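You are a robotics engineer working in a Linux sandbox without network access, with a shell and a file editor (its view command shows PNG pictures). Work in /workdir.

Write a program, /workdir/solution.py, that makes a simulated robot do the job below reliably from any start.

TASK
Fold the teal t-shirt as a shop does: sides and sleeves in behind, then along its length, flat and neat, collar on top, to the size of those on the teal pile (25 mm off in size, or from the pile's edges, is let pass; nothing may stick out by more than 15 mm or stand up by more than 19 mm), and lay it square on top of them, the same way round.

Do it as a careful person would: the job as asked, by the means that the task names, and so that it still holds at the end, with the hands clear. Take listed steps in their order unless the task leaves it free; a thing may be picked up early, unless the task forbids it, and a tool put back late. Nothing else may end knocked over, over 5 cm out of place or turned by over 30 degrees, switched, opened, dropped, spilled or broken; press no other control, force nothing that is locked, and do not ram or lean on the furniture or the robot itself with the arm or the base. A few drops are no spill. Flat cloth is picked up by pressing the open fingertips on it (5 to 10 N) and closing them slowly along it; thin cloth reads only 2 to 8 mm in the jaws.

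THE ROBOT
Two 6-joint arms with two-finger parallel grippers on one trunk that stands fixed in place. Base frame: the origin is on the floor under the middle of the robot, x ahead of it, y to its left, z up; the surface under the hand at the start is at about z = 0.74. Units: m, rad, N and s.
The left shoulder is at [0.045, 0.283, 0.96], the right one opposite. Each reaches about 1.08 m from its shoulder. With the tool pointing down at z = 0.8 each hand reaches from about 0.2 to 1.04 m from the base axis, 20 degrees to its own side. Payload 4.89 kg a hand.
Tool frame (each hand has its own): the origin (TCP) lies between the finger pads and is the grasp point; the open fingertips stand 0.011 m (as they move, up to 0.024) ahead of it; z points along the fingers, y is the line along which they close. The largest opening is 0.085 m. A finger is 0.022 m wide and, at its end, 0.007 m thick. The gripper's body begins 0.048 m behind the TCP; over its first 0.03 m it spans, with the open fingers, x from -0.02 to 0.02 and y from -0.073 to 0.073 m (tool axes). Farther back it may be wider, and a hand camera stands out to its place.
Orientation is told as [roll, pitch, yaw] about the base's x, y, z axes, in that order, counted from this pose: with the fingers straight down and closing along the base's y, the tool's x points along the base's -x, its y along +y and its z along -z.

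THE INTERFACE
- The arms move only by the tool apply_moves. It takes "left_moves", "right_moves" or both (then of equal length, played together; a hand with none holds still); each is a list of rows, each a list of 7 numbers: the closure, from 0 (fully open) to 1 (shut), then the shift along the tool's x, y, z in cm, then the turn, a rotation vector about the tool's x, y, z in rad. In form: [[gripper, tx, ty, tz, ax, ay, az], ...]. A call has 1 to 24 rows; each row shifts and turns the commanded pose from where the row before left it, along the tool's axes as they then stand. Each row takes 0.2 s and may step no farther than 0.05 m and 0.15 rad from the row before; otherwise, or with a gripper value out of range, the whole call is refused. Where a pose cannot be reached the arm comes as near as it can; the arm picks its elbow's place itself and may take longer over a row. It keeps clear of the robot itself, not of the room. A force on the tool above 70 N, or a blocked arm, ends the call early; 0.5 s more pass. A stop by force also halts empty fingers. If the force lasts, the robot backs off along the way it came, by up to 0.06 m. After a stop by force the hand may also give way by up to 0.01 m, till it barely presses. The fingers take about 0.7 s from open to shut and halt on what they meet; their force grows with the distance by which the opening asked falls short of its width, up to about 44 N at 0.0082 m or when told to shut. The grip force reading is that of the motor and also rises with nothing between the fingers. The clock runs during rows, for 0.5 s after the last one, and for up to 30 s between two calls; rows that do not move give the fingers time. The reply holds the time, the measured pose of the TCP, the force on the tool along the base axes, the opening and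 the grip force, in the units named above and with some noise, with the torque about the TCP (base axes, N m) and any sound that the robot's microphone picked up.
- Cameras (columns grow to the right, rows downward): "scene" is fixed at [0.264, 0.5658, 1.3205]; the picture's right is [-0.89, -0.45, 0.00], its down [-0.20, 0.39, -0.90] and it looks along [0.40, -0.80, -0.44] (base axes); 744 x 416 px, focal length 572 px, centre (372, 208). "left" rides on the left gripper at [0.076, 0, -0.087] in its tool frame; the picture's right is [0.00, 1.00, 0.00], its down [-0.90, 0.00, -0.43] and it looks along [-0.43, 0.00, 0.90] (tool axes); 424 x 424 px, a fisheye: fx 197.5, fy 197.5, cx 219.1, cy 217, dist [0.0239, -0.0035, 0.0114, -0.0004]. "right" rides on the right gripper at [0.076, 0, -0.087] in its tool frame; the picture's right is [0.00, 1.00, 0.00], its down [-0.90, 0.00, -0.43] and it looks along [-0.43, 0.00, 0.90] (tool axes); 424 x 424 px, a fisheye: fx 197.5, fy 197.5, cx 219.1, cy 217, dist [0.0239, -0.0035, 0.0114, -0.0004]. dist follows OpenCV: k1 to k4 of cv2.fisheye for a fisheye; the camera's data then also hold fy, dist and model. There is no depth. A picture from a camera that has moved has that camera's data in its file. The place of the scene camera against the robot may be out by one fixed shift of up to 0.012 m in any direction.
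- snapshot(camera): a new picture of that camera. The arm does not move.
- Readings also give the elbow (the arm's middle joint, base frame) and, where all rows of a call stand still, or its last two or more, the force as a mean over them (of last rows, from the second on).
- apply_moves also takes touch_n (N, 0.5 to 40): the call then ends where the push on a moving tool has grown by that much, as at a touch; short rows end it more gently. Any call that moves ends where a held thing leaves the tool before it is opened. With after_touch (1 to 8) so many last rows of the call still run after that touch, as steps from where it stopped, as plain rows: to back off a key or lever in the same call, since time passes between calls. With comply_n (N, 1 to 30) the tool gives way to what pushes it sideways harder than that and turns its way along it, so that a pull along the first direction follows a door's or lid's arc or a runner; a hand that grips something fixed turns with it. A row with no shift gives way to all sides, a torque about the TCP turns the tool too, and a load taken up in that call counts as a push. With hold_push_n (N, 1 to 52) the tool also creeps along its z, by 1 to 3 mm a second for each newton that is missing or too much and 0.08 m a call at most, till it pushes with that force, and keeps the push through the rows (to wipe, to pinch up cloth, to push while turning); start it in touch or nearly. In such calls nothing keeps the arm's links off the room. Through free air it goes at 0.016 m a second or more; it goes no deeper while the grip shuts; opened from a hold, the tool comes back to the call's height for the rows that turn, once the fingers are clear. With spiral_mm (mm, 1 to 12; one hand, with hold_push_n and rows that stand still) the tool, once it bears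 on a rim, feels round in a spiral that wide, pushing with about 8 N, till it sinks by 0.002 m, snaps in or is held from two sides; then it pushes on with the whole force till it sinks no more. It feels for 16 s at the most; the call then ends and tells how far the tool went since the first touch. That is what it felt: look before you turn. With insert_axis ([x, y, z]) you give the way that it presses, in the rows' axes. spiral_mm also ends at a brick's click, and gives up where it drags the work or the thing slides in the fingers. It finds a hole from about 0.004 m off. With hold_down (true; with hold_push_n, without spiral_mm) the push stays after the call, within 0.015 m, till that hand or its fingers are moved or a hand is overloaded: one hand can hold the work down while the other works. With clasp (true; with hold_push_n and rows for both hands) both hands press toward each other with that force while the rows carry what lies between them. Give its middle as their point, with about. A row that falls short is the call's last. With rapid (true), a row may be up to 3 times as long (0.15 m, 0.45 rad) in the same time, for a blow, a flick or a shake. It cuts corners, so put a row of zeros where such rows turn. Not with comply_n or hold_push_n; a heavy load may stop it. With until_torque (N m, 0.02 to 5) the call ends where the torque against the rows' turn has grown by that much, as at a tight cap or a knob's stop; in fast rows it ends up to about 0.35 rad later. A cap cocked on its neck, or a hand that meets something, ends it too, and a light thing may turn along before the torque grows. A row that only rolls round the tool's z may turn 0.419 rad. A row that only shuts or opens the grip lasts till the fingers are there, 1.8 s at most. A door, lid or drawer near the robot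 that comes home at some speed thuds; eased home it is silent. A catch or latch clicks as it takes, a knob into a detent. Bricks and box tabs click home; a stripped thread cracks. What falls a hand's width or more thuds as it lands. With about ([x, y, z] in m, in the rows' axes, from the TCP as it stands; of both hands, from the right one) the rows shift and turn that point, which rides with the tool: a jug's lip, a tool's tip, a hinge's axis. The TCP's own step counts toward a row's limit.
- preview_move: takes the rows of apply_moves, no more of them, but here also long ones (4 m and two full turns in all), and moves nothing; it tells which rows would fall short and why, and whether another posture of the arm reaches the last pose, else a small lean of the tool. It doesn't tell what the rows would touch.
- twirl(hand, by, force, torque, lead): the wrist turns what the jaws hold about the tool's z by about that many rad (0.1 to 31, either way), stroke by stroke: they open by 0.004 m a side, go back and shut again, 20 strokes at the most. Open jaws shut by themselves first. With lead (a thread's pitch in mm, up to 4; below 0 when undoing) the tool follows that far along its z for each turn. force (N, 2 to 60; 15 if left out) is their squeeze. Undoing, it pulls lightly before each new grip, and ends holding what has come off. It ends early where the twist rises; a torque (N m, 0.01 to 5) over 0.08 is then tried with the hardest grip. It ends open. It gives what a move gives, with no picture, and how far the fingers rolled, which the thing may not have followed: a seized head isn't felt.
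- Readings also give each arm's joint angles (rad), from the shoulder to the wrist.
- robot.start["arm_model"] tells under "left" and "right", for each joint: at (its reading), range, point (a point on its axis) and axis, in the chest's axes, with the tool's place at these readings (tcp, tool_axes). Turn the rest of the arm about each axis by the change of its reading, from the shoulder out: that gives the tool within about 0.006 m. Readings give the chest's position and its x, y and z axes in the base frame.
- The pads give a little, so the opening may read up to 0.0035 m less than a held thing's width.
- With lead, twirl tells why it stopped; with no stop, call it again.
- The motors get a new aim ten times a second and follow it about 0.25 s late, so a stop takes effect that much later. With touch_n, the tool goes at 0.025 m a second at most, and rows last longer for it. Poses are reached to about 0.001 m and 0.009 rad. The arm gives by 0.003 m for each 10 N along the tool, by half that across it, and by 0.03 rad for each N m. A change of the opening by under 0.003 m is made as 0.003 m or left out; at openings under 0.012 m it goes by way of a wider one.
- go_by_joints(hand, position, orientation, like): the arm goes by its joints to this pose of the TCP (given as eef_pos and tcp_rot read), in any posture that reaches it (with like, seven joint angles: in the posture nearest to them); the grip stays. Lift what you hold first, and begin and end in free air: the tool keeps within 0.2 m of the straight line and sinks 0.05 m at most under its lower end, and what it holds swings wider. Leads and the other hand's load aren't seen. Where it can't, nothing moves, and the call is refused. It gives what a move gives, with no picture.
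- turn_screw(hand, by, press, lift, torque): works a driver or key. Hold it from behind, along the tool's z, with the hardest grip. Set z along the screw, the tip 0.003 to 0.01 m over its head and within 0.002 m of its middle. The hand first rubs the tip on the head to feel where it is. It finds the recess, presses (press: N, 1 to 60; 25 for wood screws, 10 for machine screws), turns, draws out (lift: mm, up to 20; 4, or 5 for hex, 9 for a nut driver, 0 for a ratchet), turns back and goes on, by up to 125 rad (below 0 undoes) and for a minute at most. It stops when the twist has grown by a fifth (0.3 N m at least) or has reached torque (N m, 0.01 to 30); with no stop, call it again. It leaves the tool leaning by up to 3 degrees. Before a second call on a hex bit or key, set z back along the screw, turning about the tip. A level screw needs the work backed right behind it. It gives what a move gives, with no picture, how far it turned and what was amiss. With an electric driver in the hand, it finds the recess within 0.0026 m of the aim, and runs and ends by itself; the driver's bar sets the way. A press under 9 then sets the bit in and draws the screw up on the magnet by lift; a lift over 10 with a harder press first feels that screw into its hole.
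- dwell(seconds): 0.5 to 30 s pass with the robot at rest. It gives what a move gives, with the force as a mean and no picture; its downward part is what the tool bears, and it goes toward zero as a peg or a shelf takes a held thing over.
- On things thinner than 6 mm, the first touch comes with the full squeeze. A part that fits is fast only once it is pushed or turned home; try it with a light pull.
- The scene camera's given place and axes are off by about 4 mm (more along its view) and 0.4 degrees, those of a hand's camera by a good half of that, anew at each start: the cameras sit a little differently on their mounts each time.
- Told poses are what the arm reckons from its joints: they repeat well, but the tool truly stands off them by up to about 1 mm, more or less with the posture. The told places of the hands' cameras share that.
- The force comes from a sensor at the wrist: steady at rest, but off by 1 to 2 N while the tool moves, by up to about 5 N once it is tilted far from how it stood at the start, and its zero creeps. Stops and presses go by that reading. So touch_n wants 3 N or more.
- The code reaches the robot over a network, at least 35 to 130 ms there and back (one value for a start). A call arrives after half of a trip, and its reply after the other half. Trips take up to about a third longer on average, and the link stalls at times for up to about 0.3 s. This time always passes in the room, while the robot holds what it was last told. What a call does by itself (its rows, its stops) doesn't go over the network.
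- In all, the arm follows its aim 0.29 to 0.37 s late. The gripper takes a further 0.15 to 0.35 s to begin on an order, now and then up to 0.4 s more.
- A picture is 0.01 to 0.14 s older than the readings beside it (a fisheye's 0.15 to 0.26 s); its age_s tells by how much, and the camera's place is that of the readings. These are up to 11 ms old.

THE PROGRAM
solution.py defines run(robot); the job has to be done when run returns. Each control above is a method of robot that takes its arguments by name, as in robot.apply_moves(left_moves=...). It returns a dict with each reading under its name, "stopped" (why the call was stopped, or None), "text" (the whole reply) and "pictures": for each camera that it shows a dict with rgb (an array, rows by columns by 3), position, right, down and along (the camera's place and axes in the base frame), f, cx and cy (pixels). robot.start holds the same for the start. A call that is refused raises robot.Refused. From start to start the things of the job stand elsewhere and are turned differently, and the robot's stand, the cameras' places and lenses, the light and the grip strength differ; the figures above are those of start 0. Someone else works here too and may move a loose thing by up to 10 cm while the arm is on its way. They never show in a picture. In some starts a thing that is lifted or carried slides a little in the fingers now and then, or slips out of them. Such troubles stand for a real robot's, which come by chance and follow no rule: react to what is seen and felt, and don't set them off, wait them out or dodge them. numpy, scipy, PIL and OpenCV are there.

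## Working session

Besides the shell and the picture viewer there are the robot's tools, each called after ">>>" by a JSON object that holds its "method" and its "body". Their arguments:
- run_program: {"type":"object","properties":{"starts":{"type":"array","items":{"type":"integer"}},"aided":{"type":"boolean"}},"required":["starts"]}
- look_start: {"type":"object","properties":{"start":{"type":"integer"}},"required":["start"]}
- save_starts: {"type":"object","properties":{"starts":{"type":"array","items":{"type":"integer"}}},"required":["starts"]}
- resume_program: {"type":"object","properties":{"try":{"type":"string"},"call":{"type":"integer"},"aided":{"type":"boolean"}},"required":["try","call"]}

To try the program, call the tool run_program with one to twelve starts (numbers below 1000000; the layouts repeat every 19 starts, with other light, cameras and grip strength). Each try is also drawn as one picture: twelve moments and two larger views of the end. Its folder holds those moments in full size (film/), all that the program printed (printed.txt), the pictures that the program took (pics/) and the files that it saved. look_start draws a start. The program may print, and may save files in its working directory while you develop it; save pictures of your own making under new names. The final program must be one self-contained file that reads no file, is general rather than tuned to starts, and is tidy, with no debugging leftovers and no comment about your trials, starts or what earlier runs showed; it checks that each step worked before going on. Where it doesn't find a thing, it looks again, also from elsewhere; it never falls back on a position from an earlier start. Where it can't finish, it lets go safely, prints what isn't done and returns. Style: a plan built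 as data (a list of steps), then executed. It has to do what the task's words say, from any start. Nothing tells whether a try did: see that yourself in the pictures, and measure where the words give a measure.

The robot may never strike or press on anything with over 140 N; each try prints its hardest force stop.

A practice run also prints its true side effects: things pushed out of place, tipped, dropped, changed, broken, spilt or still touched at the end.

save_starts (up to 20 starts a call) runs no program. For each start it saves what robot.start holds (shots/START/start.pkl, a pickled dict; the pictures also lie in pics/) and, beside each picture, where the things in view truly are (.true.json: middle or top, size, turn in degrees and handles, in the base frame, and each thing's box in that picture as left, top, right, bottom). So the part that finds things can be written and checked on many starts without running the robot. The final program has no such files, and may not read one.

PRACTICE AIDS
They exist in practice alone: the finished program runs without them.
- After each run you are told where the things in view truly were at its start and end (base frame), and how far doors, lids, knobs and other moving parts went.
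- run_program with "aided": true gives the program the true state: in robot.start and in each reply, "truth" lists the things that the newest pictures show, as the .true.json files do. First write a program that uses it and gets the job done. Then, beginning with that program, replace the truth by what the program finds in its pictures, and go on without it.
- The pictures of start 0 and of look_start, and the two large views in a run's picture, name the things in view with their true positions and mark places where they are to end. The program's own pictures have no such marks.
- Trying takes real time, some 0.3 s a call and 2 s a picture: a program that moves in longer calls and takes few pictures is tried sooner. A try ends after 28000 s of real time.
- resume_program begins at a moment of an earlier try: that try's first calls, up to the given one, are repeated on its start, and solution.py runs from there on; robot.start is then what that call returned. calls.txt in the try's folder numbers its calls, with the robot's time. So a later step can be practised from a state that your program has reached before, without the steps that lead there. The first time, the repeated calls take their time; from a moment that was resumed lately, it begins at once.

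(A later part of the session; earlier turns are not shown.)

```bash
cd /workdir; cat src/base.py src/lib.py
```

```text
import pickle, time
import cv2
import numpy as np
from scipy.spatial.transform import Rotation

HANDS = ("left", "right")
OTHER = {"left": "right", "right": "left"}
SIDE = {"left": 1.0, "right": -1.0}
UP = np.array([0.0, 0.0, 1.0])
DOWN = np.diag([-1.0, 1.0, -1.0])
OPEN = 0.085
TABLE = 0.74


def unit(v):
    v = np.asarray(v, float)
    return v / (np.linalg.norm(v) + 1e-12)


def heading(angle):
    return np.array([np.cos(angle), np.sin(angle)])


def angle_of(v):
    return float(np.arctan2(v[1], v[0]))


def left_of(v):
    return np.array([-v[1], v[0]])


def wrap(angle, period=2 * np.pi):
    return (angle + period / 2) % period - period / 2


def at(xy, z):
    return np.array([xy[0], xy[1], z], float)


def tool(yaw=0.0, lean=0.0, toward=0.0):
    """Fingers down and turned by yaw, then leant so that they point along the heading `toward`."""
    tilt = Rotation.from_rotvec(-lean * at(left_of(heading(toward)), 0.0))
    return (tilt * Rotation.from_rotvec(yaw * UP)).as_matrix() @ DOWN


def tip_ahead(gap):
    """How far the fingertips stand ahead of the TCP at this opening."""
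    return 0.024 - 0.0572 + np.sqrt(0.0572 ** 2 - (gap / 2 - 0.0053) ** 2)


class Arm:
    """One arm: its commanded pose and what it can reach."""

    def __init__(self, name, reading):
        model = reading["arm_model"][name]
        joints = np.array(model["point"]) + reading["chest position"]
        tcp = np.array(model["tcp"]) + reading["chest position"]
        normal = unit(model["axis"][1])
        flat = joints - np.outer(joints @ normal, normal)
        self.name = name
        self.base = joints[0]
        self.span = np.linalg.norm(flat[3] - flat[1]) + np.linalg.norm(flat[4] - flat[3])
        self.offset = (joints[5] - joints[0]) @ normal
        self.wrist = abs((joints[6] - joints[5]) @ model["axis"][5])
        self.hand = abs((tcp - joints[5]) @ model["axis"][6])
        self.gap = reading[name + "_finger_gap"]
        self.sync(reading)

    def sync(self, reading):
        self.pos = np.array(reading[self.name + "_eef_pos"], float)
        self.rot = Rotation.from_euler("xyz", reading[self.name + "_tcp_rot"]).as_matrix() @ DOWN
        self.yaw = wrap(2 * np.arctan2(*Rotation.from_matrix(self.rot @ DOWN).as_quat()[2:]))

    def bearing(self, p):
        return angle_of(np.asarray(p)[:2] - self.base[:2])

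    def slack(self, p, rot):
        """By how much the arm is longer than this pose needs."""
        centre = p - self.hand * rot[:, 2] - self.base
        plane = angle_of(centre) - np.arcsin(np.clip(self.offset / np.linalg.norm(centre[:2]), -1, 1))
        normal = at(left_of(heading(plane)), 0.0)
        forearm_end = centre - self.offset * normal - self.wrist * unit(np.cross(rot[:, 2], normal))
        return self.span - np.linalg.norm(forearm_end)

    def upright(self, p, yaw):
        """The most upright tool that reaches p with ease."""
        options = [tool(yaw, lean, self.bearing(p)) for lean in np.arange(0.0, 1.9, 0.1)]
        slacks = np.array([self.slack(p, rot) for rot in options])
        return options[int(np.argmax(slacks >= min(0.025, slacks.max() - 0.004)))]

    def level(self, p, closing):
        """A tool with both fingertips level at p, closing as nearly along `closing` as the reach allows."""
        bearing = self.bearing(p)
        wanted = bearing + wrap(angle_of(closing) - np.pi / 2 - bearing, np.pi)
        options = [(lean + abs(yaw - wanted) / 2, yaw, lean)
                   for yaw in np.linspace(wanted, bearing, 6) for lean in np.arange(0.0, 0.76, 0.05)]
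        for _, yaw, lean in sorted(options):
            rot = tool(yaw, lean, yaw)
            if self.slack(at(p, TABLE) - 0.02 * rot[:, 2], rot) > 0.008:
                return yaw, lean
        return bearing, 0.75


class To:
    """Where a hand is to be at the end of a leg; what is left out stays as it is."""

    def __init__(self, pos=None, gap=None, yaw=None, rot=None):
        self.pos, self.gap, self.yaw, self.rot = pos, gap, yaw, rot


class Rig:
    def __init__(self, robot):
        self.robot = robot
        self.reading = robot.start
        self.arm = {name: Arm(name, MODEL if 'arm_model' not in robot.start else robot.start) for name in HANDS}
        for arm in self.arm.values():
            arm.sync(robot.start); arm.gap = robot.start[arm.name + "_finger_gap"]
            if arm.gap < 0.015: arm.gap = 0.0

    def rows(self, leg):
        """The rows of one straight leg, for both hands."""
        step, count, ends = leg.get("step", 0.13), leg.get("rows", 1), {}
        for name, arm in self.arm.items():
            to = leg.get(name, To())
            arm.yaw = arm.yaw if to.yaw is None else to.yaw
            pos = arm.pos if to.pos is None else np.asarray(to.pos, float)
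            rot = to.rot if to.rot is not None else arm.rot if to.pos is None else arm.upright(pos, arm.yaw)
            turn = Rotation.from_matrix(arm.rot.T @ rot).as_rotvec()
            ends[name] = pos, rot, turn, arm.gap if to.gap is None else to.gap
            count = max(count, int(np.ceil(np.linalg.norm(pos - arm.pos) / step - 1e-6)),
                        int(np.ceil(np.linalg.norm(turn) / leg.get("turn", 0.4))))
        rows = {}
        for name, arm in self.arm.items():
            pos, rot, turn, gap = ends[name]
            axes = arm.rot @ Rotation.from_rotvec(np.outer(np.arange(count) / count, turn)).as_matrix()
            closure = float(np.clip(1 - gap / OPEN, 0, 1))
            rows[name] = [[closure, *map(float, 100 * (pos - arm.pos) @ a / count), *map(float, turn / count)]
                          for a in axes]
            arm.pos, arm.rot, arm.gap = pos, rot, gap
        return rows

    def move(self, *legs, **options):
        """Plays the legs in as few calls as possible; tells whether the hands got there."""
        used = [name for name in HANDS if any(name in leg for leg in legs)]
        parts = [self.rows(leg) for leg in legs]
        rows = {name: [row for part in parts for row in part[name]] for name in used}
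        t0 = self.reading['time_s']
        for first in range(0, len(rows[used[0]]), 24):
            batch = {name + "_moves": rows[name][first:first + 24] for name in used}
            sizes = np.concatenate(list(batch.values()))
            if np.linalg.norm(sizes[:, 1:4], axis=1).max() > 4.95 or np.linalg.norm(sizes[:, 4:], axis=1).max() > 0.149:
                batch["rapid"] = True
            self.reading = self.robot.apply_moves(**batch, **options)
            if self.reading["stopped"]:
                break
        missed = [name for name in used if np.linalg.norm(self.reading[name + "_eef_pos"] - self.arm[name].pos) > 0.015]
        r = self.reading
        log('%5.1f rows %d dt %.1f' % (r['time_s'], len(rows[used[0]]), r['time_s'] - t0), *[(h[0], r[h + '_eef_pos'], r[h + '_force'], r[h + '_finger_gap']) for h in used], missed or '', r['stopped'] or '', [l for l in r['text'].split('\n') if l and not any(l.startswith(q) for q in ('left_', 'right_', 'time_s', 'chest')) and 'joints allow' not in l] or '')
        if missed or self.reading["stopped"]:
            for name in used:
                self.arm[name].sync(self.reading)
            return False
        return True

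    def reaches(self, *legs):
        """Whether both arms could play the legs, clear of each other."""
        kept = {name: dict(vars(arm)) for name, arm in self.arm.items()}
        parts = [self.rows({**leg, "step": 9.0, "turn": 9.0, "rows": 1}) for leg in legs]
        for name, arm in self.arm.items():
            vars(arm).update(kept[name])
        text = self.robot.preview_move(**{name + "_moves": [part[name][0] for part in parts] for name in HANDS})["text"]
        if "fall short" in text: log('preview', text[:260].replace('\n', ' '))
        return "fall short" not in text

    def holds(self, name):
        return self.arm[name].gap == 0.0 and self.reading[name + "_finger_gap"] > 0.0007


T0 = time.time(); SHOTS = []
def log(*a):
    with open('log.txt', 'a') as f: print('[%d]' % (time.time() - T0), *a, file=f)
def snap(rig, c, tag=''):
    r = rig.robot.snapshot(camera=c); T = {x['name']: x for x in r.get('truth', [])}; t = T.get('teal t-shirt', {})
    with open('shots.pkl', 'ab') as f: pickle.dump((tag, r['pictures'][c], T, {h: (a.pos, a.gap) for h, a in rig.arm.items()}), f)
    log('  SNAP', tag, c, t.get('own_corners'), t.get('neck'), t.get('lies_open'), t.get('top_z')); rig.truth = T
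    return r['pictures'][c]
MODEL = {'arm_model': {'left': {'at': [0.1103, 0.25691, 0.0, 1.57481, 1.8319, 1.57097, 0.1103], 'range': [[-2.96706, 2.96706], [-1.65806, 1.95477], [0.0, 0.0], [0.03491, 2.86234], [-1.15192, 4.76475], [-2.96706, 2.96706], [-3.05433, 3.05433]], 'point': [[0.06, 0.42, 0.0], [0.0448, 0.2828, 0.0], [0.0448, 0.2828, 0.0], [0.1665, 0.4011, 0.4111], [0.543, 0.3594, 0.3099], [0.529, 0.2332, 0.3099], [0.6284, 0.2222, 0.2099]], 'axis': [[0.0, 0.0, -1.0], [0.1101, 0.9939, 0.0], [0.0, 0.0, 0.0], [0.1101, 0.9939, 0.0], [-0.1101, -0.9939, 0.0], [0.9939, -0.1101, 0.0001], [-0.0002, -0.0002, 1.0]], 'slides': [False, False, False, False, False, False, False], 'tcp': [0.6284, 0.2222, 0.0679], 'tool_axes': [[-1.0, 0.0001, -0.0002], [0.0001, 1.0, 0.0002], [0.0002, 0.0002, -1.0]]}, 'right': {'at': [0.122, 0.14277, 0.0, 1.72491, 1.86733, 1.57062, 0.122], 'range': [[-2.96706, 2.96706], [-1.65806, 1.95477], [0.0, 0.0], [0.03491, 2.86234], [-1.15192, 4.76475], [-2.96706, 2.96706], [-3.05433, 3.05433]], 'point': [[0.06, -0.42, 0.0], [0.0432, -0.283, 0.0], [0.0432, -0.283, 0.0], [0.1192, -0.4057, 0.4207], [0.4912, -0.3601, 0.306], [0.4758, -0.234, 0.306], [0.575, -0.2218, 0.2059]], 'axis': [[0.0, 0.0, 1.0], [-0.1217, 0.9926, 0.0], [0.0, 0.0, 0.0], [-0.1217, 0.9926, 0.0], [0.1217, -0.9926, 0.0], [-0.9926, -0.1217, 0.0004], [-0.0004, 0.0002, -1.0]], 'slides': [False, False, False, False, False, False, False], 'tcp': [0.5749, -0.2218, 0.0639], 'tool_axes': [[-1.0, -0.0001, 0.0004], [-0.0001, 1.0, 0.0002], [-0.0004, 0.0002, -1.0]]}}, 'chest position': [-0.0, 0.0001, 0.96], 'left_eef_pos': [0.6285, 0.2222, 1.0278], 'right_eef_pos': [0.5748, -0.2219, 1.024], 'left_tcp_rot': [0.0, 0.0, 0.0], 'right_tcp_rot': [0.0, 0.0, 0.0], 'left_finger_gap': 0.0853, 'right_finger_gap': 0.0853}
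def teal(rgb):
    f=cv2.GaussianBlur(rgb.astype('f4'),(0,0),0.8); r,g,b=f[...,0],f[...,1],f[...,2]
    return (r<0.76*np.minimum(g,b))&(g>25)&(np.abs(g-b)<0.3*g)
def cloth_pts(pic,ymin=-0.68,z=0.746):
    res=0.002; o=ortho(pic,z,0.3,1.2,ymin,0.25,res); m=teal(o).astype('u1')
    cs,_=cv2.findContours(m,cv2.RETR_EXTERNAL,cv2.CHAIN_APPROX_NONE); m[:]=0; cv2.drawContours(m,[max(cs,key=cv2.contourArea)],0,1,-1); i,j=np.nonzero(m)
    return np.stack([1.2-i*res,0.25-j*res],1)
def inward(P,p,r=0.05):
    return unit(P[np.linalg.norm(P-p,axis=1)<r].mean(0)-p)
def extreme(P,d,n=12): return P[np.argsort(-(P@d))[:n]].mean(0)
class Frame:
    def __init__(s,o,a): s.o,s.a=np.asarray(o,float)[:2],a; s.M=np.stack([heading(a),left_of(heading(a))])
    def xy(s,u,v): return s.o+np.array([u,v])@s.M
    def uv(s,P): return (np.asarray(P)[...,:2]-s.o)@s.M.T
def setup(robot):
    global rig,L,R,A,m
    rig=Rig(robot); A=rig.arm; L,R=A['left'],A['right']; m=rig.move
def tips(h,p,yaw=None,gap=None,rot=None):
    yaw=A[h].yaw if yaw is None else yaw
    if rot is None: rot=A[h].upright(p,yaw); rot=A[h].upright(p-0.024*rot[:,2],yaw)
    return To(p-tip_ahead(gap or 0.)*rot[:,2],gap,yaw,rot)
def pinch(spots,gap=0.05,thick=0.0):
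    """spots: hand -> (where the standing finger is put, direction in which the other finger starts)"""
    legs=[{},{},{},{},{}]
    for h,(p,c) in spots.items():
        arm=A[h]; yaw,lean=arm.level(at(p,0.76),c); Rm=tool(yaw,lean,yaw); log('pinch',h,p,yaw,lean); d=left_of(heading(yaw)); d=d*np.sign(d@c)
        def place(g,up=0.): return at(p+d*g/2,TABLE-0.0003+thick+0.009*np.sin(lean)+up)-Rm[:,2]*tip_ahead(g)
        for leg,to in zip(legs,[To(place(gap,0.08),gap,yaw),To(place(gap,0.015),rot=Rm),To(place(gap),rot=Rm),To(place(gap/2),gap/2,rot=Rm),To(place(0.),0.,rot=Rm)]): leg[h]=to
    m(*legs)
    return all(rig.holds(h) for h in spots)
def both(F,u,z,D,yaw=None,gap=None,**k): return dict(**{h:To(at(F.xy(u,SIDE[h]*D/2),z),gap,None if yaw is None else yaw+F.a) for h in HANDS},**k)
def zip2(d,**k): return [dict(zip(d,t),**k) for t in zip(*d.values())]
def VIEW(): return dict(left=To((0.5,0.4,1.1),OPEN,0.),right=To((0.68,-0.2,1.24),OPEN,0.,tool(0,0.15,0)))
def stereo(tag,x,y,z=1.08):
    for dx,dy in ((-0.03,-0.08),(0.03,0),(-0.03,0.08)):
        m(dict(right=To((x+dx,y+dy,z),OPEN,0.),left=To((0.5,0.45,1.1),OPEN,0.)),STILL); snap(rig,'right','st_'+tag)
def body(P,F,lo,hi):
    U=F.uv(P); us=np.arange(lo,hi,0.01); mid=[(U[abs(U[:,0]-u)<0.004,1].min()+U[abs(U[:,0]-u)<0.004,1].max())/2 for u in us]
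    k,b=np.polyfit(us,mid,1); G=Frame(F.xy(0,b),F.a+np.arctan(k)); U=G.uv(P); hem=np.percentile(U[abs(U[:,1])<0.05,0],99.8); log('body',G.xy(hem,0),np.degrees(G.a),U[:,0].min()-hem)
    return Frame(G.xy(hem,0),G.a)
def low_arc(h,a,b,top,z=0.762): return [tips(h,at(a+(b-a)*t,TABLE+top*q)) for t,q in ((0.12,0.55),(0.35,1.0),(0.8,1.0))]+[tips(h,at(b,z))]

STILL=dict(right=To(),rows=2)
def look(tag):
    m(VIEW(),STILL); return cloth_pts(snap(rig,'right',tag))
def push(c,yaw,*goals):
    F=Frame(c,yaw); ds=np.diff([F.uv(g) for g in (c,*goals)],axis=0); s=-np.sign(ds[0,1]); off=-0.1575*ds[:,0]/abs(ds[:,1])
    c0=F.xy((off.min()+off.max())/2,s*0.1575); n=s*F.M[1]; p=at(c0+n*0.025,0.7535); es=[at(c0+g-F.o+n*0.011,0.7535) for g in (c,*goals)]; e=es[-1][:2]
    m(dict(right=To(p+0.1*UP,OPEN,yaw+np.pi/2)),dict(right=To(p),step=0.04),*[dict(right=To(e),step=0.035) for e in es],dict(right=To(at(e+n*0.01,0.7535))),dict(right=To(at(e+n*0.01,0.9))))
def comb(h,p,d,z,far=0.04,gap=0.02):
    """let go at p (fingertips), then brush on along d"""
    return [tips(h,at(p,z),gap=gap),tips(h,at(p+d*far,z),gap=gap),tips(h,at(p+d*far,z+0.08),gap=gap)]
def lay(F,z=0.756):
    D=np.linalg.norm(L.pos-R.pos)-0.02
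    m(both(F,0.34-F.o[0],1.43,D,yaw=0.,step=0.1),both(F,0.35-F.o[0],1.1,D,step=0.1),both(F,0.6-F.o[0],0.9,D,step=0.07),both(F,-0.1,0.8,D,step=0.07),{h:tips(h,at(F.xy(0,SIDE[h]*D/2),z)) for h in HANDS}|dict(step=0.05))
    return D
def peek(h,tag): m({h:To(),'rows':1}); snap(rig,h,'raw_'+tag)
def leaned(h,p,side,toward):
    """fingertips at p, tool leant by `side` toward a heading, plus what reach needs"""
    a=A[h]; best=None
    for lean in np.arange(0,1.4,0.05):
        v=side*heading(toward)+lean*heading(a.bearing(p)); rot=tool(a.yaw,np.linalg.norm(v),angle_of(v))
        if a.slack(p-0.024*rot[:,2],rot)>0.012: break
    return To(p-0.024*rot[:,2],rot=rot)
def gpath(h,a,b,top,z=0.757): return [tips(h,at(a+(b-a)*t,z+(TABLE+top-z)*q)) for t,q in ((0.17,0.6),(0.45,1.0),(0.75,0.6),(0.95,0.05),(1,0))]
def letgo(*hs,gap=0.025): return [{h:To(gap=gap) for h in hs},{h:To(A[h].pos+[0,0,0.04]-0.02*A[h].rot[:,2],rot=A[h].rot) for h in hs}|dict(step=0.03)]
def scoop(spots,gap=0.05,tilt=0.4,thick=0.01):
    legs=[{},{},{},{},{},{}]
    for h,(p,c) in spots.items():
        yaw=-SIDE[h]*np.pi/2+wrap(angle_of(c),np.pi); Rm=tool(yaw,tilt,angle_of(-c)); e=Rm[:,1]*np.sign(Rm[:2,1]@c)
        def place(g,up=0.): return at(p,TABLE+max(thick,(g+0.007)*np.sin(tilt)-0.001)+up)+e*g/2-Rm[:,2]*tip_ahead(g)
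        for leg,to in zip(legs,[To(place(gap,0.08),gap,yaw,Rm),To(place(gap,0.015),rot=Rm),To(place(gap),rot=Rm)]+[To(place(g),g,rot=Rm) for g in (gap*0.66,gap*0.33,0.)]): leg[h]=to
    m(*legs); log('scooped',[rig.reading[h+'_finger_gap'] for h in spots],[rig.reading[h+'_force'] for h in spots])
    return all(rig.holds(h) for h in spots)
def sides(F,W=0.276,Wh=0.255):
    P=look('flat'); F=body(P,F,-0.36,-0.1); U=F.uv(P); sp={}; arcs={}
    for h in HANDS:
        Q=U[(U[:,0]<-0.35)]; q=extreme(Q,[0,SIDE[h]],20)-[0,SIDE[h]*0.035]; log('sleeve',h,q); sp[h]=(F.xy(*q),F.M[1]*SIDE[h]); arcs[h]=(sp[h][0],F.xy(q[0]-0.012,SIDE[h]*W-q[1]))
    pinch(sp); al,ar=[gpath(h,*arcs[h],0.08,0.76) for h in HANDS]
    m(dict(left=al[0],right=ar[0],step=0.03),*[dict(left=t,step=0.035) for t in al[1:]]); m(*letgo('left'),dict(left=VIEW()['left']),*[dict(right=t,step=0.035) for t in ar[1:]]); m(*letgo('right'),VIEW(),STILL)
    P=cloth_pts(snap(rig,'right','sleeves'),z=0.755); U=F.uv(P)
    for h in HANDS:
        s=SIDE[h]; q=extreme(U,[1,s],6)+[-0.014,-s*0.025]; log('corner',q); a=F.xy(*q); pinch({'right':(a,s*F.M[1])},gap=0.045)
        m(*[dict(right=t,step=0.025) for t in gpath('right',a,F.xy(q[0]+0.008,s*Wh-q[1]),0.05)]); m(*letgo('right'))
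    return F
def nip(spots,gap=0.045,thick=0.0):
    """spots: hand -> (middle of the pinch, wanted yaw)"""
    legs=[{},{},{},{},{}]
    for h,(p,y0,*force) in spots.items():
        arm=A[h]; yaw,lean=(y0,force[0]) if force else arm.level(at(p,0.76),left_of(heading(y0))); Rm=tool(yaw,lean,yaw); k=np.round((y0-yaw)/np.pi); Rm=Rm@np.diag([(-1)**k,(-1)**k,1]); yaw+=k*np.pi; log('nip',h,p,yaw,lean)
        def place(g,up=0.): return at(p,TABLE-0.0003+thick+0.009*np.sin(abs(lean))+up)-Rm[:,2]*tip_ahead(g)
        for leg,to in zip(legs,[To(place(gap,0.08),gap,yaw,Rm if force else None),To(place(gap,0.015),rot=Rm),To(place(gap),rot=Rm),To(place(gap/2),gap/2,rot=Rm),To(place(0.),0.,rot=Rm)]): leg[h]=to
    if not rig.reaches(*legs): return None
    m(*legs); log('nipped',[rig.reading[h+'_finger_gap'] for h in spots],[rig.reading[h+'_force'] for h in spots])
    return all(rig.holds(h) for h in spots)
def tipxy(h): return (A[h].pos+0.024*A[h].rot[:,2])[:2]
class Bar:
    """both hands as the ends of a bar; a = heading of the bar's normal (0: left hand on the left)"""
    def __init__(s):
        l,r=tipxy('left'),tipxy('right'); s.c=(l+r)/2; s.D=np.linalg.norm(l-r); s.a=angle_of(l-r)-np.pi/2; s.yaw={h:A[h].yaw-s.a for h in HANDS}
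    def to(s,c,z,a=None,lean=0.,step=0.05,away=0.):
        a=s.a if a is None else a; F=Frame(c,a); leg=dict(step=step)
        for h in HANDS:
            A[h].yaw=s.yaw[h]+a; v=lean*heading(a)+(away*heading(1.2) if h=='right' else 0); leg[h]=leaned(h,at(F.xy(0,SIDE[h]*s.D/2),z),np.linalg.norm(v),angle_of(v)); leg[h].yaw=A[h].yaw
        return leg
```

```bash
cd /workdir; cat src/exp2.py; echo ------; cat src/exp3.py; echo ------; cat src/r6.py; echo -----; cat v.py q.py w.py
```

```text
def teal(rgb):
    f=cv2.GaussianBlur(rgb.astype('f4'),(0,0),0.8); r,g,b=f[...,0],f[...,1],f[...,2]
    return (r<0.76*np.minimum(g,b))&(g>25)&(np.abs(g-b)<0.3*g)
def cloth_pts(pic,ymin=-0.72):
    res=0.003; o=ortho(pic,0.746,0.3,1.2,ymin,0.2,res); m=teal(o).astype('u1')
    n,lab,st,_=cv2.connectedComponentsWithStats(m); k=1+np.argmax(st[1:,4]); i,j=np.nonzero(lab==k)
    return np.stack([1.2-i*res,0.2-j*res],1)
def inward(P,p,r=0.05):
    return unit(P[np.linalg.norm(P-p,axis=1)<r].mean(0)-p)
def pinch(rig,spots,gap=0.05):
    legs=[{},{},{},{},{}]
    for h,(p,c) in spots.items():
        arm=rig.arm[h]; yaw,lean=arm.level(at(p,0.76),c); R=tool(yaw,lean,yaw)
        def place(g,up=0.): return at(p,TABLE-0.0005+0.009*np.sin(lean)+up)-R[:,2]*tip_ahead(g)
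        for leg,to in zip(legs,[To(place(gap,0.08),gap,yaw),To(place(gap,0.015),rot=R),To(place(gap),rot=R),To(place(0.02),0.02,rot=R),To(place(0.),0.,rot=R)]): leg[h]=to
    rig.move(*legs)
    return all(rig.holds(h) for h in spots)
def run(robot):
    rig=Rig(robot); L,R=rig.arm['left'],rig.arm['right']; m=rig.move
    key=int(round(robot.start['left_eef_pos'][0]*1e4)); T=robot.start['truth']; bx=[t for t in T if t['name']=='laundry basket'][0]['centre']
    var={(626,-30):0,(623,-28):1,(558,-12):2,(626,-20):3,(580,-30):4,(617,-28):5}.get((round(bx[0]*1000),round(bx[1]*1000)),0); log('var',var)
    m(dict(right=To((0.72,-0.7,1.1)))); snap(rig,'right'); T=rig.truth
    tray=T['uniform tray']; c=np.array(tray['centre']); yaw=np.radians(tray['yaw']+90); u=at(left_of(heading(yaw)),0)
    p=at(c+u*(0.1575+0.025),0.7535); e=p-u*(0.014+c[1]+0.9); Rt=tool(yaw+np.pi/2)
    m(dict(right=To(p+0.1*UP,OPEN,yaw+np.pi/2)),dict(right=To(p),step=0.04),dict(right=To(e),step=0.03),dict(right=To(e+u*0.01)),dict(right=To(e+u*0.01+0.15*UP)),dict(right=To((0.62,-0.3,1.05),yaw=0.)))
    snap(rig,'right'); T=rig.truth
    b=T['laundry basket']; bc=np.array(b['centre']); yaw=np.radians(b['yaw']+90); u=at(left_of(heading(yaw)),0)
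    s=np.array(T['teal t-shirt']['centre']); rim=at(bc-u*0.108,0.81); zg=0.83 if var%2==0 else 0.855
    if var%2: s=s+[-0.02,0.02,0]
    m(dict(left=To(at(s,0.98))),dict(left=To(at(s,zg)),step=0.07),dict(left=To(gap=0.)),dict(left=To(at(s,1.1))),dict(left=To((0.55,0.1,1.5)),right=To(rim+0.09*UP,0.05,yaw)),dict(right=To(rim),step=0.05),dict(right=To(gap=0.)))
    Rb=tool(-np.pi/2)
    m(dict(right=To(rim+0.004*UP)),dict(right=To((0.9,-0.4,0.814),yaw=-np.pi/2,rot=Rb),step=0.09),dict(right=To((0.905,-0.72,0.814),rot=Rb),step=0.09),dict(right=To((0.905,-0.72,0.81),rot=Rb)),dict(right=To(gap=0.05)),dict(right=To((0.88,-0.72,0.92))),
      dict(right=To((0.68,-0.65,1.1),OPEN,0.),left=To((0.6,-0.3,1.35))),dict(left=To((0.6,0.15,0.88)),step=0.09),dict(right=To((0.68,-0.3,1.05))))
    def tip_of(cam,holder,tag):
        P=cloth_pts(snap(rig,cam,tag)); hp=rig.arm[holder].pos[:2]; P=P[(P[:,1]-hp[1])*SIDE[cam]>0.05]
        tip=P[np.argsort(-np.linalg.norm(P-hp,axis=1))[:6]].mean(0); d=inward(P,tip); log('tip',tip,d)
        return tip+0.012*d,d
    p,d=tip_of('right','left','drag1'); pinch(rig,{'right':(p,d)})
    m(dict(left=To(gap=OPEN),right=To(at(p,0.80))),dict(left=To((0.55,0.35,1.05),yaw=0.),right=To(at(p,1.1),yaw=0.3)),dict(right=To((0.6,0.02,1.56))),dict(right=To(),rows=2),dict(right=To((0.6,-0.55,1.05)),step=0.09),dict(left=To((0.68,0.0,1.05))))
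    p,d=tip_of('left','right','drag2'); pinch(rig,{'left':(p,d)})
    def both(x,z,D,y=-0.25,yaw=None,**k): return dict(left=To((x,y+D/2,z),yaw=yaw),right=To((x,y-D/2,z),yaw=yaw),**k)
    def stretch(x,z,D,y):
        for h in HANDS: pass
        m(dict(left=To(L.pos+[0,0.09,0],rot=L.rot),right=To(R.pos-[0,0.09,0],rot=R.rot),step=0.01),touch_n=4.0)
        D=L.pos[1]-R.pos[1]; log('stretched',D); return D-0.015
    def look(tag):
        pic=snap(rig,'right',tag); T=rig.truth['teal t-shirt']; return cloth_pts(pic),np.array(T['own_corners'])[:,:2]
    D=0.58
    for k in range(3):
        m(dict(left=To(L.pos+[0,0,0.1]),right=To(R.pos+[0,0,0.1])),both(0.62,1.36,D,yaw=0.)); D=stretch(0.62,1.36,D,-0.25); snap(rig,'left','hold'); snap(rig,'scene','hold')
        own=np.array(rig.truth['teal t-shirt']['own_corners']); sleeves=min(own[2,2],own[3,2])>1.22
        if var//2==1: m(both(0.94,1.36,D,step=0.145),both(0.8,1.12,D,step=0.145),both(0.44,0.79,D,step=0.1),dict(left=To(gap=0.05),right=To(gap=0.05)),both(0.44,0.9,D+0.04),dict(left=To((0.55,0.3,1.1),OPEN),right=To((0.78,-0.25,1.2),OPEN)))
        else: m(both(0.94,1.33,D),both(0.44,0.79,D,step=0.09),dict(left=To(gap=0.05),right=To(gap=0.05)),both(0.44,0.9,D+0.04),dict(left=To((0.55,0.3,1.1),OPEN),right=To((0.78,-0.25,1.2),OPEN)))
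        P,own=look('laid%d'%k)
        pts=own[:2] if sleeves else own[2:]; pts=pts[np.argsort(-pts[:,1])]; sp={}
        for h,q in zip(HANDS,pts):
            d=inward(P,q); sp[h]=(q+0.015*d,d)
        if not pinch(rig,sp): log('missed')
        if sleeves: break
        D=0.52
    y=-0.19; D=0.36
    m(dict(left=To(L.pos+[-0.03,0,0.1]),right=To(R.pos+[-0.03,0,0.1])),both(0.6,1.44,D,y,yaw=0.)); D=stretch(0.6,1.44,D,y); snap(rig,'left','hem'); snap(rig,'scene','hem')
    end=[dict(left=To(gap=0.04),right=To(gap=0.04)),both(0.97,0.9,D+0.04,y),dict(left=To((0.6,0.3,1.1),OPEN),right=To((0.78,y,1.2),OPEN))]
    if var%2==0: m(both(0.33,1.42,D,y,step=0.1),both(0.35,1.1,D,y,step=0.1),both(0.6,0.9,D,y,step=0.07),both(1.0,0.79,D,y,step=0.07),*end)
    else: m(both(0.33,1.42,D,y,step=0.14),both(0.55,1.12,D,y,step=0.13),both(1.0,0.79,D,y,step=0.1),*end)
    snap(rig,'right','flat'); snap(rig,'scene','flat')
------
def teal(rgb):
    f=cv2.GaussianBlur(rgb.astype('f4'),(0,0),0.8); r,g,b=f[...,0],f[...,1],f[...,2]
    return (r<0.76*np.minimum(g,b))&(g>25)&(np.abs(g-b)<0.3*g)
def cloth_pts(pic,ymin=-0.68):
    res=0.002; o=ortho(pic,0.746,0.3,1.2,ymin,0.25,res); m=teal(o).astype('u1')
    cs,_=cv2.findContours(m,cv2.RETR_EXTERNAL,cv2.CHAIN_APPROX_NONE); m[:]=0; cv2.drawContours(m,[max(cs,key=cv2.contourArea)],0,1,-1); i,j=np.nonzero(m)
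    return np.stack([1.2-i*res,0.25-j*res],1)
def inward(P,p,r=0.05):
    return unit(P[np.linalg.norm(P-p,axis=1)<r].mean(0)-p)
def extreme(P,d,n=12): return P[np.argsort(-(P@d))[:n]].mean(0)
class Frame:
    def __init__(s,o,a): s.o,s.a=np.asarray(o,float)[:2],a; s.M=np.stack([heading(a),left_of(heading(a))])
    def xy(s,u,v): return s.o+np.array([u,v])@s.M
    def uv(s,P): return (np.asarray(P)[...,:2]-s.o)@s.M.T
def pinch(rig,spots,gap=0.05,thick=0.0):
    legs=[{},{},{},{},{}]
    for h,(p,c) in spots.items():
        arm=rig.arm[h]; yaw,lean=arm.level(at(p,0.76),c); R=tool(yaw,lean,yaw); log('pinch',h,p,yaw,lean)
        def place(g,up=0.): return at(p,TABLE-0.0003+thick+0.009*np.sin(lean)+up)-R[:,2]*tip_ahead(g)
        for leg,to in zip(legs,[To(place(gap,0.08),gap,yaw),To(place(gap,0.015),rot=R),To(place(gap),rot=R),To(place(0.02),0.02,rot=R),To(place(0.),0.,rot=R)]): leg[h]=to
    rig.move(*legs)
    return all(rig.holds(h) for h in spots)
def run(robot):
    rig=Rig(robot); L,R=rig.arm['left'],rig.arm['right']; m=rig.move; A=rig.arm
    T=robot.start['truth']; bx=[t for t in T if t['name']=='laundry basket'][0]['centre']
    var={(626,-30):0,(623,-28):1,(558,-12):2,(626,-20):3,(580,-30):4,(617,-28):5}.get((round(bx[0]*1000),round(bx[1]*1000)),0); log('var',var)
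    def tips(h,p,yaw=None,gap=None):
        yaw=A[h].yaw if yaw is None else yaw; rot=A[h].upright(p,yaw); rot=A[h].upright(p-0.024*rot[:,2],yaw)
        return To(p-0.024*rot[:,2],gap,yaw,rot)
    def push(c,yaw,*goals):
        F=Frame(c,yaw); ds=np.diff([F.uv(g) for g in (c,*goals)],axis=0); s=-np.sign(ds[0,1]); off=-0.1575*ds[:,0]/abs(ds[:,1])
        c0=F.xy((off.min()+off.max())/2,s*0.1575); n=s*F.M[1]; p=at(c0+n*0.025,0.7535); es=[at(c0+g-F.o+n*0.011,0.7535) for g in (c,*goals)]; e=es[-1][:2]
        m(dict(right=To(p+0.1*UP,OPEN,yaw+np.pi/2)),dict(right=To(p),step=0.04),*[dict(right=To(e),step=0.035) for e in es],dict(right=To(at(e+n*0.01,0.7535))),dict(right=To(at(e+n*0.01,0.9))))
    m(dict(right=To((0.72,-0.7,1.1)))); snap(rig,'right','tray'); T=rig.truth
    tray=T['uniform tray']; c=np.array(tray['centre'][:2]); yaw=np.radians(tray['yaw']+90)
    if c[1]>-0.83: push(c,yaw,np.array([c[0],-0.86]))
    m(dict(right=To((0.62,-0.3,1.05),yaw=0.))); snap(rig,'right','basket'); T=rig.truth
    b=T['laundry basket']; bc=np.array(b['centre']); yaw=np.radians(b['yaw']+90); u=at(left_of(heading(yaw)),0)
    s=np.array(T['teal t-shirt']['centre']); rim=at(bc-u*0.108,0.81); zg=0.855
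    s=s+[[-0.02,0.02,0],[-0.02,0.04,0],[-0.04,0.02,0]][var%3]
    m(dict(left=To(at(s,0.98))),dict(left=To(at(s,zg)),step=0.07),dict(left=To(gap=0.)),dict(left=To(at(s,1.1))),dict(left=To((0.55,0.1,1.5)),right=To(rim+0.09*UP,0.05,yaw)),dict(right=To(rim),step=0.05),dict(right=To(gap=0.)))
    Rb=tool(-np.pi/2)
    m(dict(right=To(rim+0.004*UP)),dict(right=To((0.9,-0.4,0.814),yaw=-np.pi/2,rot=Rb),step=0.09),dict(right=To((0.905,-0.72,0.814),rot=Rb),step=0.09),dict(right=To((0.905,-0.72,0.81),rot=Rb)),dict(right=To(gap=0.05)),dict(right=To((0.88,-0.72,0.92))),
      dict(right=To((0.6,-0.7,1.15),OPEN,0.),left=To((0.6,0.1,1.3))),dict(left=To((0.58,-0.38,0.82)),step=0.09),dict(left=To(gap=OPEN)),dict(left=To((0.58,-0.38,0.95))),dict(left=To((0.68,-0.1,1.1))))
    def tip_of(cam,hp,side,tag):
        P=cloth_pts(snap(rig,cam,tag)); P=P[(P[:,1]-hp[1])*side>0.05]
        tip=P[np.argsort(-np.linalg.norm(P-hp,axis=1))[:12]].mean(0); d=inward(P,tip); log('tip',tip,d)
        return tip+0.008*d,d
    p,d=tip_of('left',np.array([0.58,-0.38]),1,'drag1'); pinch(rig,{'left':(p,d)})
    m(dict(left=To(at(p,1.1),yaw=-0.3)),dict(left=To((0.62,-0.25,1.54))),dict(left=To(),rows=2),dict(left=To((0.6,0.3,1.0)),step=0.09),dict(right=To((0.68,-0.25,1.05))))
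    p,d=tip_of('right',L.pos[:2],-1,'drag2'); pinch(rig,{'right':(p,d)})
    def both(F,u,z,D,yaw=None,gap=None,**k): return dict(**{h:To(at(F.xy(u,SIDE[h]*D/2),z),gap,None if yaw is None else yaw+F.a) for h in HANDS},**k)
    def stretch(far=0.1):
        d=unit(L.pos-R.pos)
        m(dict(left=To(L.pos+d*far,rot=L.rot),right=To(R.pos-d*far,rot=R.rot),step=0.01),touch_n=4.0)
        D=np.linalg.norm(L.pos-R.pos); log('stretched',D); return D-0.015
    VIEW=dict(left=To((0.5,0.35,1.1),OPEN,0.),right=To((0.79,-0.22,1.26),OPEN,0.))
    F=Frame((0,-0.26),0.); D=0.6
    for k in range(2):
        m(dict(left=To(L.pos+[0,0,0.1]),right=To(R.pos+[0,0,0.1])),both(F,0.62,1.36,D,yaw=0.)); D=stretch(0.08)
        m(both(F,0.94,1.33,D),both(F,0.44,0.79,D,step=0.09),both(F,0.44,0.79,D,gap=0.05),both(F,0.44,0.9,D+0.04),VIEW)
        P=cloth_pts(snap(rig,'right','laid%d'%k))
        if k==0: pts=[extreme(P,[-0.3,1]),extreme(P,[1,-0.6])]
        else: Q=P[P[:,0]>0.65]; pts=[extreme(Q,[1,1]),extreme(Q,[1,-1])]
        sp={h:(q+0.015*inward(P,q),inward(P,q)) for h,q in zip(HANDS,pts)}
        if not pinch(rig,sp): log('missed'); return
        D=0.56
    wayA=var not in (1,4)
    F=Frame((1.06,-0.06),np.radians(8.5)) if wayA else Frame((1.05,-0.125),np.radians(4))
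    m(dict(left=To(L.pos+[-0.03,0,0.1]),right=To(R.pos+[-0.03,0,0.1])),both(F,-0.5,1.45,0.38,yaw=0.)); D=stretch(0.07)
    legs=[both(F,-0.715,1.43,D,step=0.1),both(F,-0.70,1.1,D,step=0.1),both(F,-0.45,0.9,D,step=0.07),both(F,-0.1,0.8,D,step=0.07),{h:tips(h,at(F.xy(0,SIDE[h]*D/2),0.765)) for h in HANDS}|dict(step=0.05)]
    W=0.286
    def arc(h,a,b,top,z=0.765):
        return [tips(h,at(a+(b-a)*t,TABLE+top*q)) for t,q in ((0.25,0.7),(0.55,1.0),(0.85,0.6))]+[tips(h,at(b,z))]
    def zip2(d,**k): return [dict(zip(d,t),**k) for t in zip(*d.values())]
    def leave(): return [dict(left=To(gap=0.03),right=To(gap=0.03)),{h:To(A[h].pos*[1,1,0]+[-0.03,0.02*SIDE[h],0.9]) for h in HANDS}]
    if wayA:
        back={0:0.035,2:0.02,3:0.05,5:0.035}[var]; v=W-0.01-(D-0.01)/2
        legs+=zip2({h:arc(h,F.xy(0,SIDE[h]*D/2),F.xy(-back,SIDE[h]*v),0.11 if var==5 else 0.08) for h in HANDS},step=0.04)
    m(*legs); m(*leave(),VIEW)
    def body(P,F,lo,hi):
        U=F.uv(P); us=np.arange(lo,hi,0.01); mid=[(U[abs(U[:,0]-u)<0.004,1].min()+U[abs(U[:,0]-u)<0.004,1].max())/2 for u in us]
        k,b=np.polyfit(us,mid,1); G=Frame(F.xy(0,b),F.a+np.arctan(k)); U=G.uv(P); hem=np.percentile(U[abs(U[:,1])<0.05,0],99.8); log('body',G.xy(hem,0),np.degrees(G.a),U[:,0].min()-hem)
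        return Frame(G.xy(hem,0),G.a)
    P=cloth_pts(snap(rig,'right','flat')); F=body(P,F,-0.36,-0.08); U=F.uv(P)
    sp={}; goal={}
    for h in HANDS:
        Q=U[(U[:,0]<-0.35)&(P[:,1]<0.115)&(P[:,0]>0.41)]; q=extreme(Q,[0,SIDE[h]],40)-[0,SIDE[h]*0.012]; sp[h]=(F.xy(*q),F.M[1]); goal[h]=F.xy(q[0],SIDE[h]*(W-0.01)-q[1]); log('sleeve',h,q)
    pinch(rig,sp)
    al,ar=[arc(h,sp[h][0],goal[h],0.13,0.77) for h in HANDS]
    m(dict(left=al[0],right=ar[0],step=0.05),*[dict(left=t,step=0.05) for t in al[1:]],dict(left=To(gap=0.03)),dict(left=To(at(goal['left'],0.9))),dict(left=To(at(sp['left'][0],1.0)+[0,0.1,0])),*[dict(right=t,step=0.05) for t in ar[1:]],dict(right=To(gap=0.03)),dict(right=To(at(goal['right'],0.9))),VIEW)
    P=cloth_pts(snap(rig,'right','sleeves')); U=F.uv(P)
    if not wayA:
        for h in HANDS:
            u=-0.08 if var==1 else -0.13; v=(U[abs(U[:,0]-u)<0.01,1]*SIDE[h]).max()-0.012; sp[h]=(F.xy(u,SIDE[h]*v),F.M[1]); goal[h]=F.xy(u,SIDE[h]*(W-0.01-v))
        pinch(rig,sp); m(*zip2({h:arc(h,sp[h][0],goal[h],0.08) for h in HANDS},step=0.04)); m(*leave(),VIEW)
        P=cloth_pts(snap(rig,'right','sides')); U=F.uv(P)
    Lp=0.375; top=U[:,0].min()
    def two(G,u,z,**k): return {h:tips(h,at(G.xy(u,SIDE[h]*D/2),z),yaw=G.a+yw[h]) for h in HANDS}|k
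    if var==5:
        for h in HANDS: sp[h]=(F.xy(-0.075,SIDE[h]*0.125),F.M[1])
        pinch(rig,sp,thick=0.002); yw={h:A[h].yaw-F.a for h in HANDS}; D=0.25; uf=top+Lp; e=2*uf+0.075
        m(two(F,-0.09,0.8,step=0.04),two(F,uf,TABLE-0.075-uf,step=0.05),two(F,e,0.775,step=0.05)); m(*leave(),VIEW); P=cloth_pts(snap(rig,'right','length')); U=F.uv(P); uf=U[:,0].max()-0.02
        for h in HANDS: sp[h]=(F.xy(uf,SIDE[h]*0.125),F.M[1])
        pinch(rig,sp,thick=0.004); yw={h:A[h].yaw-F.a for h in HANDS}
        m(two(F,uf-0.01,0.8,step=0.04),two(F,uf-0.15,1.08,step=0.07),two(F,0.0,1.13,step=0.07),two(F,-0.1,1.03,step=0.05),two(F,-0.33,0.775,step=0.05)); m(*leave(),VIEW)
    else:
        half,deep,across={0:(0.122,0.017,0),1:(0.10,0.015,1),2:(0.08,0.012,0),3:(0.10,0.04,0),4:(0.122,0.015,1)}[var]
        for h in HANDS:
            u=U[abs(U[:,1]-SIDE[h]*half)<0.006,0].min()+deep; sp[h]=(F.xy(u,SIDE[h]*half),F.M[0] if across else F.M[1]); log('shoulder',u,top,sp[h][0])
        u=max([F.uv(sp[h][0])[0]+max(0,0.402+0.008*across-sp[h][0][0]) for h in HANDS]); sp={h:(F.xy(u,SIDE[h]*half),sp[h][1]) for h in HANDS}
        ug=Lp-(u-top); D=2*half; pinch(rig,sp,gap=0.04,thick=0.002); yw={h:A[h].yaw-F.a for h in HANDS}
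        back=max(0,F.xy(u+2*ug,0)[0]-1.05); u-=back; log('ug',ug,'back',back)
        path={3:[(0.3,0.25),(1,0.45),(1.7,0.3)],4:[(0.25,0.6),(0.6,0.85),(1,0.95),(1.4,0.85),(1.75,0.55)]}.get(var,[(0.4,0.45),(1,0.97),(1.55,0.55)])
        m(two(F,u,0.765,step=0.03),*[two(F,u+a*ug,TABLE+b*ug,step=0.045) for a,b in path],two(F,u+2*ug,0.77,step=0.04)); m(*leave(),VIEW)
    P=cloth_pts(snap(rig,'right','packet')); snap(rig,'scene','packet'); U=F.uv(P); uf=np.percentile(U[abs(U[:,1])<0.1,0],0.3); vv=U[U[:,0]<uf+0.08,1]; vc=(vv.min()+vv.max())/2; F=Frame(F.xy(uf,vc),F.a); log('packet',F.o,np.ptp(U,axis=0),np.ptp(vv))
    m(dict(right=To((0.72,-0.75,1.1)))); snap(rig,'right','tray2'); tray=rig.truth['uniform tray']; c=np.array(tray['centre'][:2]); yaw=np.radians(tray['yaw']+90)
    g=F.xy(-0.201-0.02-0.15*abs(yaw-F.a),0); push(c,yaw,np.array([g[0],-0.47]),g)
    m(dict(right=To((0.68,g[1],1.15),yaw=0.))); snap(rig,'right','tray3'); pile=rig.truth['folded teal t-shirt']; log('pile',pile,rig.truth['uniform tray'],g)
    G=Frame(pile['centre'],np.radians(pile['yaw']+90)); G=Frame(G.xy(-0.186,0),G.a); D=0.22 if var%2 else 0.25
    pinch(rig,{h:(F.xy(0.016,SIDE[h]*D/2),F.M[0]*0+F.M[1]) for h in HANDS},gap=0.04,thick=0.004); yw={h:A[h].yaw-F.a for h in HANDS}
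    m(two(F,0.012,0.82,step=0.03),two(G,0.25,0.82,step=0.04),two(G,0.04,0.81,step=0.04),two(G,0.012,0.795,step=0.02))
    m(dict(left=To(gap=0.03),right=To(gap=0.03)),{h:To(A[h].pos+0.1*UP) for h in HANDS},dict(left=To((0.5,0.3,1.1),OPEN,0.),right=To(at(G.xy(0.26,0),1.1),OPEN,0.))); snap(rig,'right','done'); snap(rig,'scene','done')
------
def edge(U,v,end): x=U[abs(U[:,1]-v)<0.005,0]; return x.max() if end>0 else x.min()
def run(robot):
    setup(robot); F=Frame((1.01,-0.14),0.); D=lay(F); m(*letgo(*HANDS)); w=0.137
    P=look('flat'); F=body(P,F,-0.36,-0.1); U=F.uv(P); length=-U[:,0].min()
    ps=F.xy(edge(U,w,-1)+0.018,w); ps[0]=max(ps[0],0.402)
    ps=F.xy(edge(U,w,-1)+0.008,w); ps[0]=max(ps[0],0.396)
    for lean in (0.3,0.45):
        ok=nip(dict(left=(F.xy(edge(U,w,1)-0.02,w),F.a),right=(ps,F.a-np.pi/2,-lean)))
        if ok is not None: break
    if not ok: return
    B=Bar(); B.D-=0.004
    legs=[B.to(B.c+[0,-0.01],0.79,step=0.03,away=lean),B.to(B.c+[-0.02,-0.1],0.93,B.a+0.15,away=lean),B.to((0.68,-0.18),1.1,-1.15,away=0.4),B.to((0.72,-0.22),1.25,-0.8,away=0.2),B.to((0.8,-0.23),1.27,-0.4),B.to((0.92,-0.215),1.26,0.)]
    if not m(*legs): return
    m(B.to((0.66,-0.215),0.98,0.),B.to((0.48,-0.215),0.79,0.,0.3),B.to((0.45,-0.215),0.757,0.,0.4,0.02)); m(*letgo(*HANDS))
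    P=look('tuckA'); G=Frame((0.45,-0.215),np.pi/2); U=G.uv(P); us=np.arange(-0.26,0.27,0.02); k,b=np.polyfit(us,[U[abs(U[:,0]-u)<0.005,1].max() for u in us],1)
    G=Frame(G.xy(0,b-w-0.004),G.a+np.arctan(k)); U=G.uv(P); log('G',G.o,G.a)
    if not nip(dict(left=(G.xy(edge(U,-w,1)-0.02,-w),G.a-np.pi),right=(G.xy(edge(U,-w,-1)+0.018,-w),G.a))): return
    B=Bar(); B.D+=0.004; n=heading(B.a)
    m(B.to(B.c-0.02*n,0.78,step=0.03),B.to(B.c-0.2*n,0.96),B.to(B.c-0.21*n,0.975),B.to(B.c-0.2*n,0.96),B.to(B.c-0.02*n,0.785,None,-0.2,0.04),B.to(B.c+0.005*n,0.757,None,-0.35,0.02)); m(*letgo(*HANDS))
    P=look('tuckB'); stereo('tuckB',0.56,-0.215,1.12); G=body(P,G,-0.2,0.22); U=G.uv(P); u=U[:,0].min()+0.372; log('strip',np.ptp(U,axis=0))
    vs=U[abs(U[:,0]-u)<0.01,1]
    for lean in (0.,0.2,0.4,0.55):
        ok=nip(dict(left=(G.xy(u,vs.min()+0.028),G.a-np.pi/2),right=(G.xy(u,vs.max()-0.028),G.a-np.pi/2,lean)),gap=0.055,thick=0.001)
        if ok is not None: break
    if not ok: return
    B=Bar(); B.D+=0.002
    m(B.to(B.c,0.8,step=0.03,away=0.3),B.to(B.c,1.0,B.a+0.15,away=0.3),B.to(B.c+[0.03,0],1.13,B.a+0.4,away=0.3),B.to((0.75,-0.13),1.13,-0.7),B.to((0.93,-0.1),1.12,0.),B.to((0.72,-0.1),0.93,0.,0.,0.04),B.to((0.56,-0.1),0.79,0.,0.4,0.04),B.to((0.53,-0.1),0.765,0.,0.5,0.02)); m(*letgo(*HANDS))
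    P=look('packet'); stereo('packet',0.68,-0.1,1.05)
-----
import sys; from show import *
def load(d):
    out=[]; f=open(d+'/shots.pkl','rb')
    while True:
        try: out.append(pickle.load(f))
        except EOFError: return out
if __name__=='__main__':
    run=sys.argv[1]; tags=sys.argv[2].split(','); import glob
    ims=[]
    for d in sorted(glob.glob(f'runs/{run}_start*'),key=lambda s:int(s.split('start')[1])):
        for tag,pic,T,pos in load(d):
            if any(tag.startswith(t) for t in tags) and pic['rgb'].shape[1]==424 and (len(sys.argv)<4 or d.split('start')[1] in sys.argv[3].split(',')):
                o=ortho(pic,0.745,0.3,1.2,-0.7,0.25,0.002); t=T.get('teal t-shirt'); o=lab(o,d.split('start')[1]+' '+tag)
                if t:
                    for k,p in enumerate(t['own_corners']+[t['neck']]): cv2.putText(o,'hHsSn'[k],(int((0.25-p[1])/.002)-4,int((1.2-p[0])/.002)+4),0,0.5,(255,255,0) if k<2 else (255,0,255),2)
                ims.append(o)
    tile(ims,4 if len(ims)>6 else 3)
import sys,glob; from w import *
d=sorted(glob.glob('runs/*_start*'))[-1][5:] if len(sys.argv)<2 or sys.argv[1]=='.' else sys.argv[1]; ims=[]; seen=[]; raw=[]
for t,p,T,_ in load('runs/'+d):
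    if t.startswith('raw_'): raw.append(lab(cv2.resize(p['rgb'][90:390,69:369],(300,300)),t[4:])); continue
    if t in seen or p['rgb'].shape[1]!=424 or t.startswith('tray'): continue
    seen.append(t); ims+=hview(d,t[3:],z0=0.783 if 'done' in t else 0.74,box=(0.22,0.8,-0.82,-0.28) if 'done' in t else (0.33,1.15,-0.44,0.1) if "tuck" not in t else (0.33,1.0,-0.58,0.14)) if t.startswith('st_') else view(d,t,(0.33,1.15,-0.58,0.14))
if ims: tile(ims,4)
if raw:
    tile(raw,6,'tmp/b.png')
    if ims: tile([cv2.imread(f)[:,:,::-1] for f in ('tmp/b.png','tmp/a.png')],1) if 0 else cv2.imwrite('tmp/a.png',np.vstack([np.pad(i,((0,0),(0,2000-i.shape[1]),(0,0))) for i in map(cv2.imread,('tmp/b.png','tmp/a.png'))]))
    else: tile(raw,6)
import re
if len(sys.argv)>2:
  for l in open('runs/'+d+'/log.txt'):
    if 'SNAP' in l or 'rows 1 ' in l or ("0.5, 0.45" in l.replace('0.4998','0.5')) : continue
    print(re.sub(r'(\.\d{3})\d+',r'\1',l.strip())[:190])
else: print(*[l[:200] for l in open('runs/'+d+'/log.txt') if 'stopped' in l or "['l" in l or "['r" in l or not any(k in l for k in ('SNAP','rows'))],sep='')
import sys; from v import *
# w.py out-spec: RUN_startK:tag ... [x0 x1 y0 y1 res]
def get(d,tag,scene=False): return [(p,T) for t,p,T,_ in load('runs/'+d) if t==tag and (p['rgb'].shape[1]!=424)==scene]
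def view(d,tag,box=(0.33,1.2,-0.5,0.2),res=0.0015,z=0.748):
    out=[]
    for p,T in get(d,tag):
        o=ortho(p,z,*box,res); o=lab(o,d[-7:].replace('tart','')+' '+tag); t=T.get('teal t-shirt')
        if t:
            cv2.putText(o,'top %.3f'%t['top_z'],(4,34),0,0.5,(255,0,0),1)
            for k,q in enumerate(t['own_corners']+[t['neck']]): cv2.putText(o,'hHsSn'[k],(int((box[3]-q[1])/res)-4,int((box[1]-q[0])/res)+4),0,0.45,(255,255,0) if k<2 else (255,0,255),1)
        out.append(o)
    return out
def height(pics,box,res=0.002,zs=np.arange(0.734,0.85,0.002)):
    C=[]
    for z in zs:
        G=[]
        for p in pics:
            g=ortho(p,z,*box,res).astype('f4').mean(2); g=cv2.GaussianBlur(g,(0,0),0.6)-cv2.GaussianBlur(g,(0,0),2.5); G.append(g/np.sqrt(cv2.GaussianBlur(g*g,(0,0),2.5)+0.3))
        C.append(cv2.GaussianBlur(sum(G[i]*G[j] for i in range(len(G)) for j in range(i)),(0,0),3.5))
    C=np.array(C); H=zs[C.argmax(0)].astype('f4'); return cv2.medianBlur(H,5)
def hview(d,tag,box=(0.33,1.2,-0.4,0.14),res=0.0015,z0=0.74):
    S=get(d,'st_'+tag); pics=[p for p,_ in S]; H=height(pics,box,res); o=ortho(pics[1],z0+0.012,*box,res); f=o.astype(int); m=(f[...,0]<0.8*f[...,1])
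    m=cv2.morphologyEx(m.astype('u1'),cv2.MORPH_CLOSE,np.ones((15,15)))>0
    c=cv2.applyColorMap(np.clip((H-z0)/0.05*255,0,255).astype('u1'),cv2.COLORMAP_JET)[:,:,::-1]*m[...,None]
    c=lab(c,'0-50mm med %.0f p95 %.0f'%tuple(1000*(np.percentile(H[m],[50,95])-z0)))
    return [lab(o,tag+' top %.3f'%S[1][1]['teal t-shirt']['top_z']),c]
```

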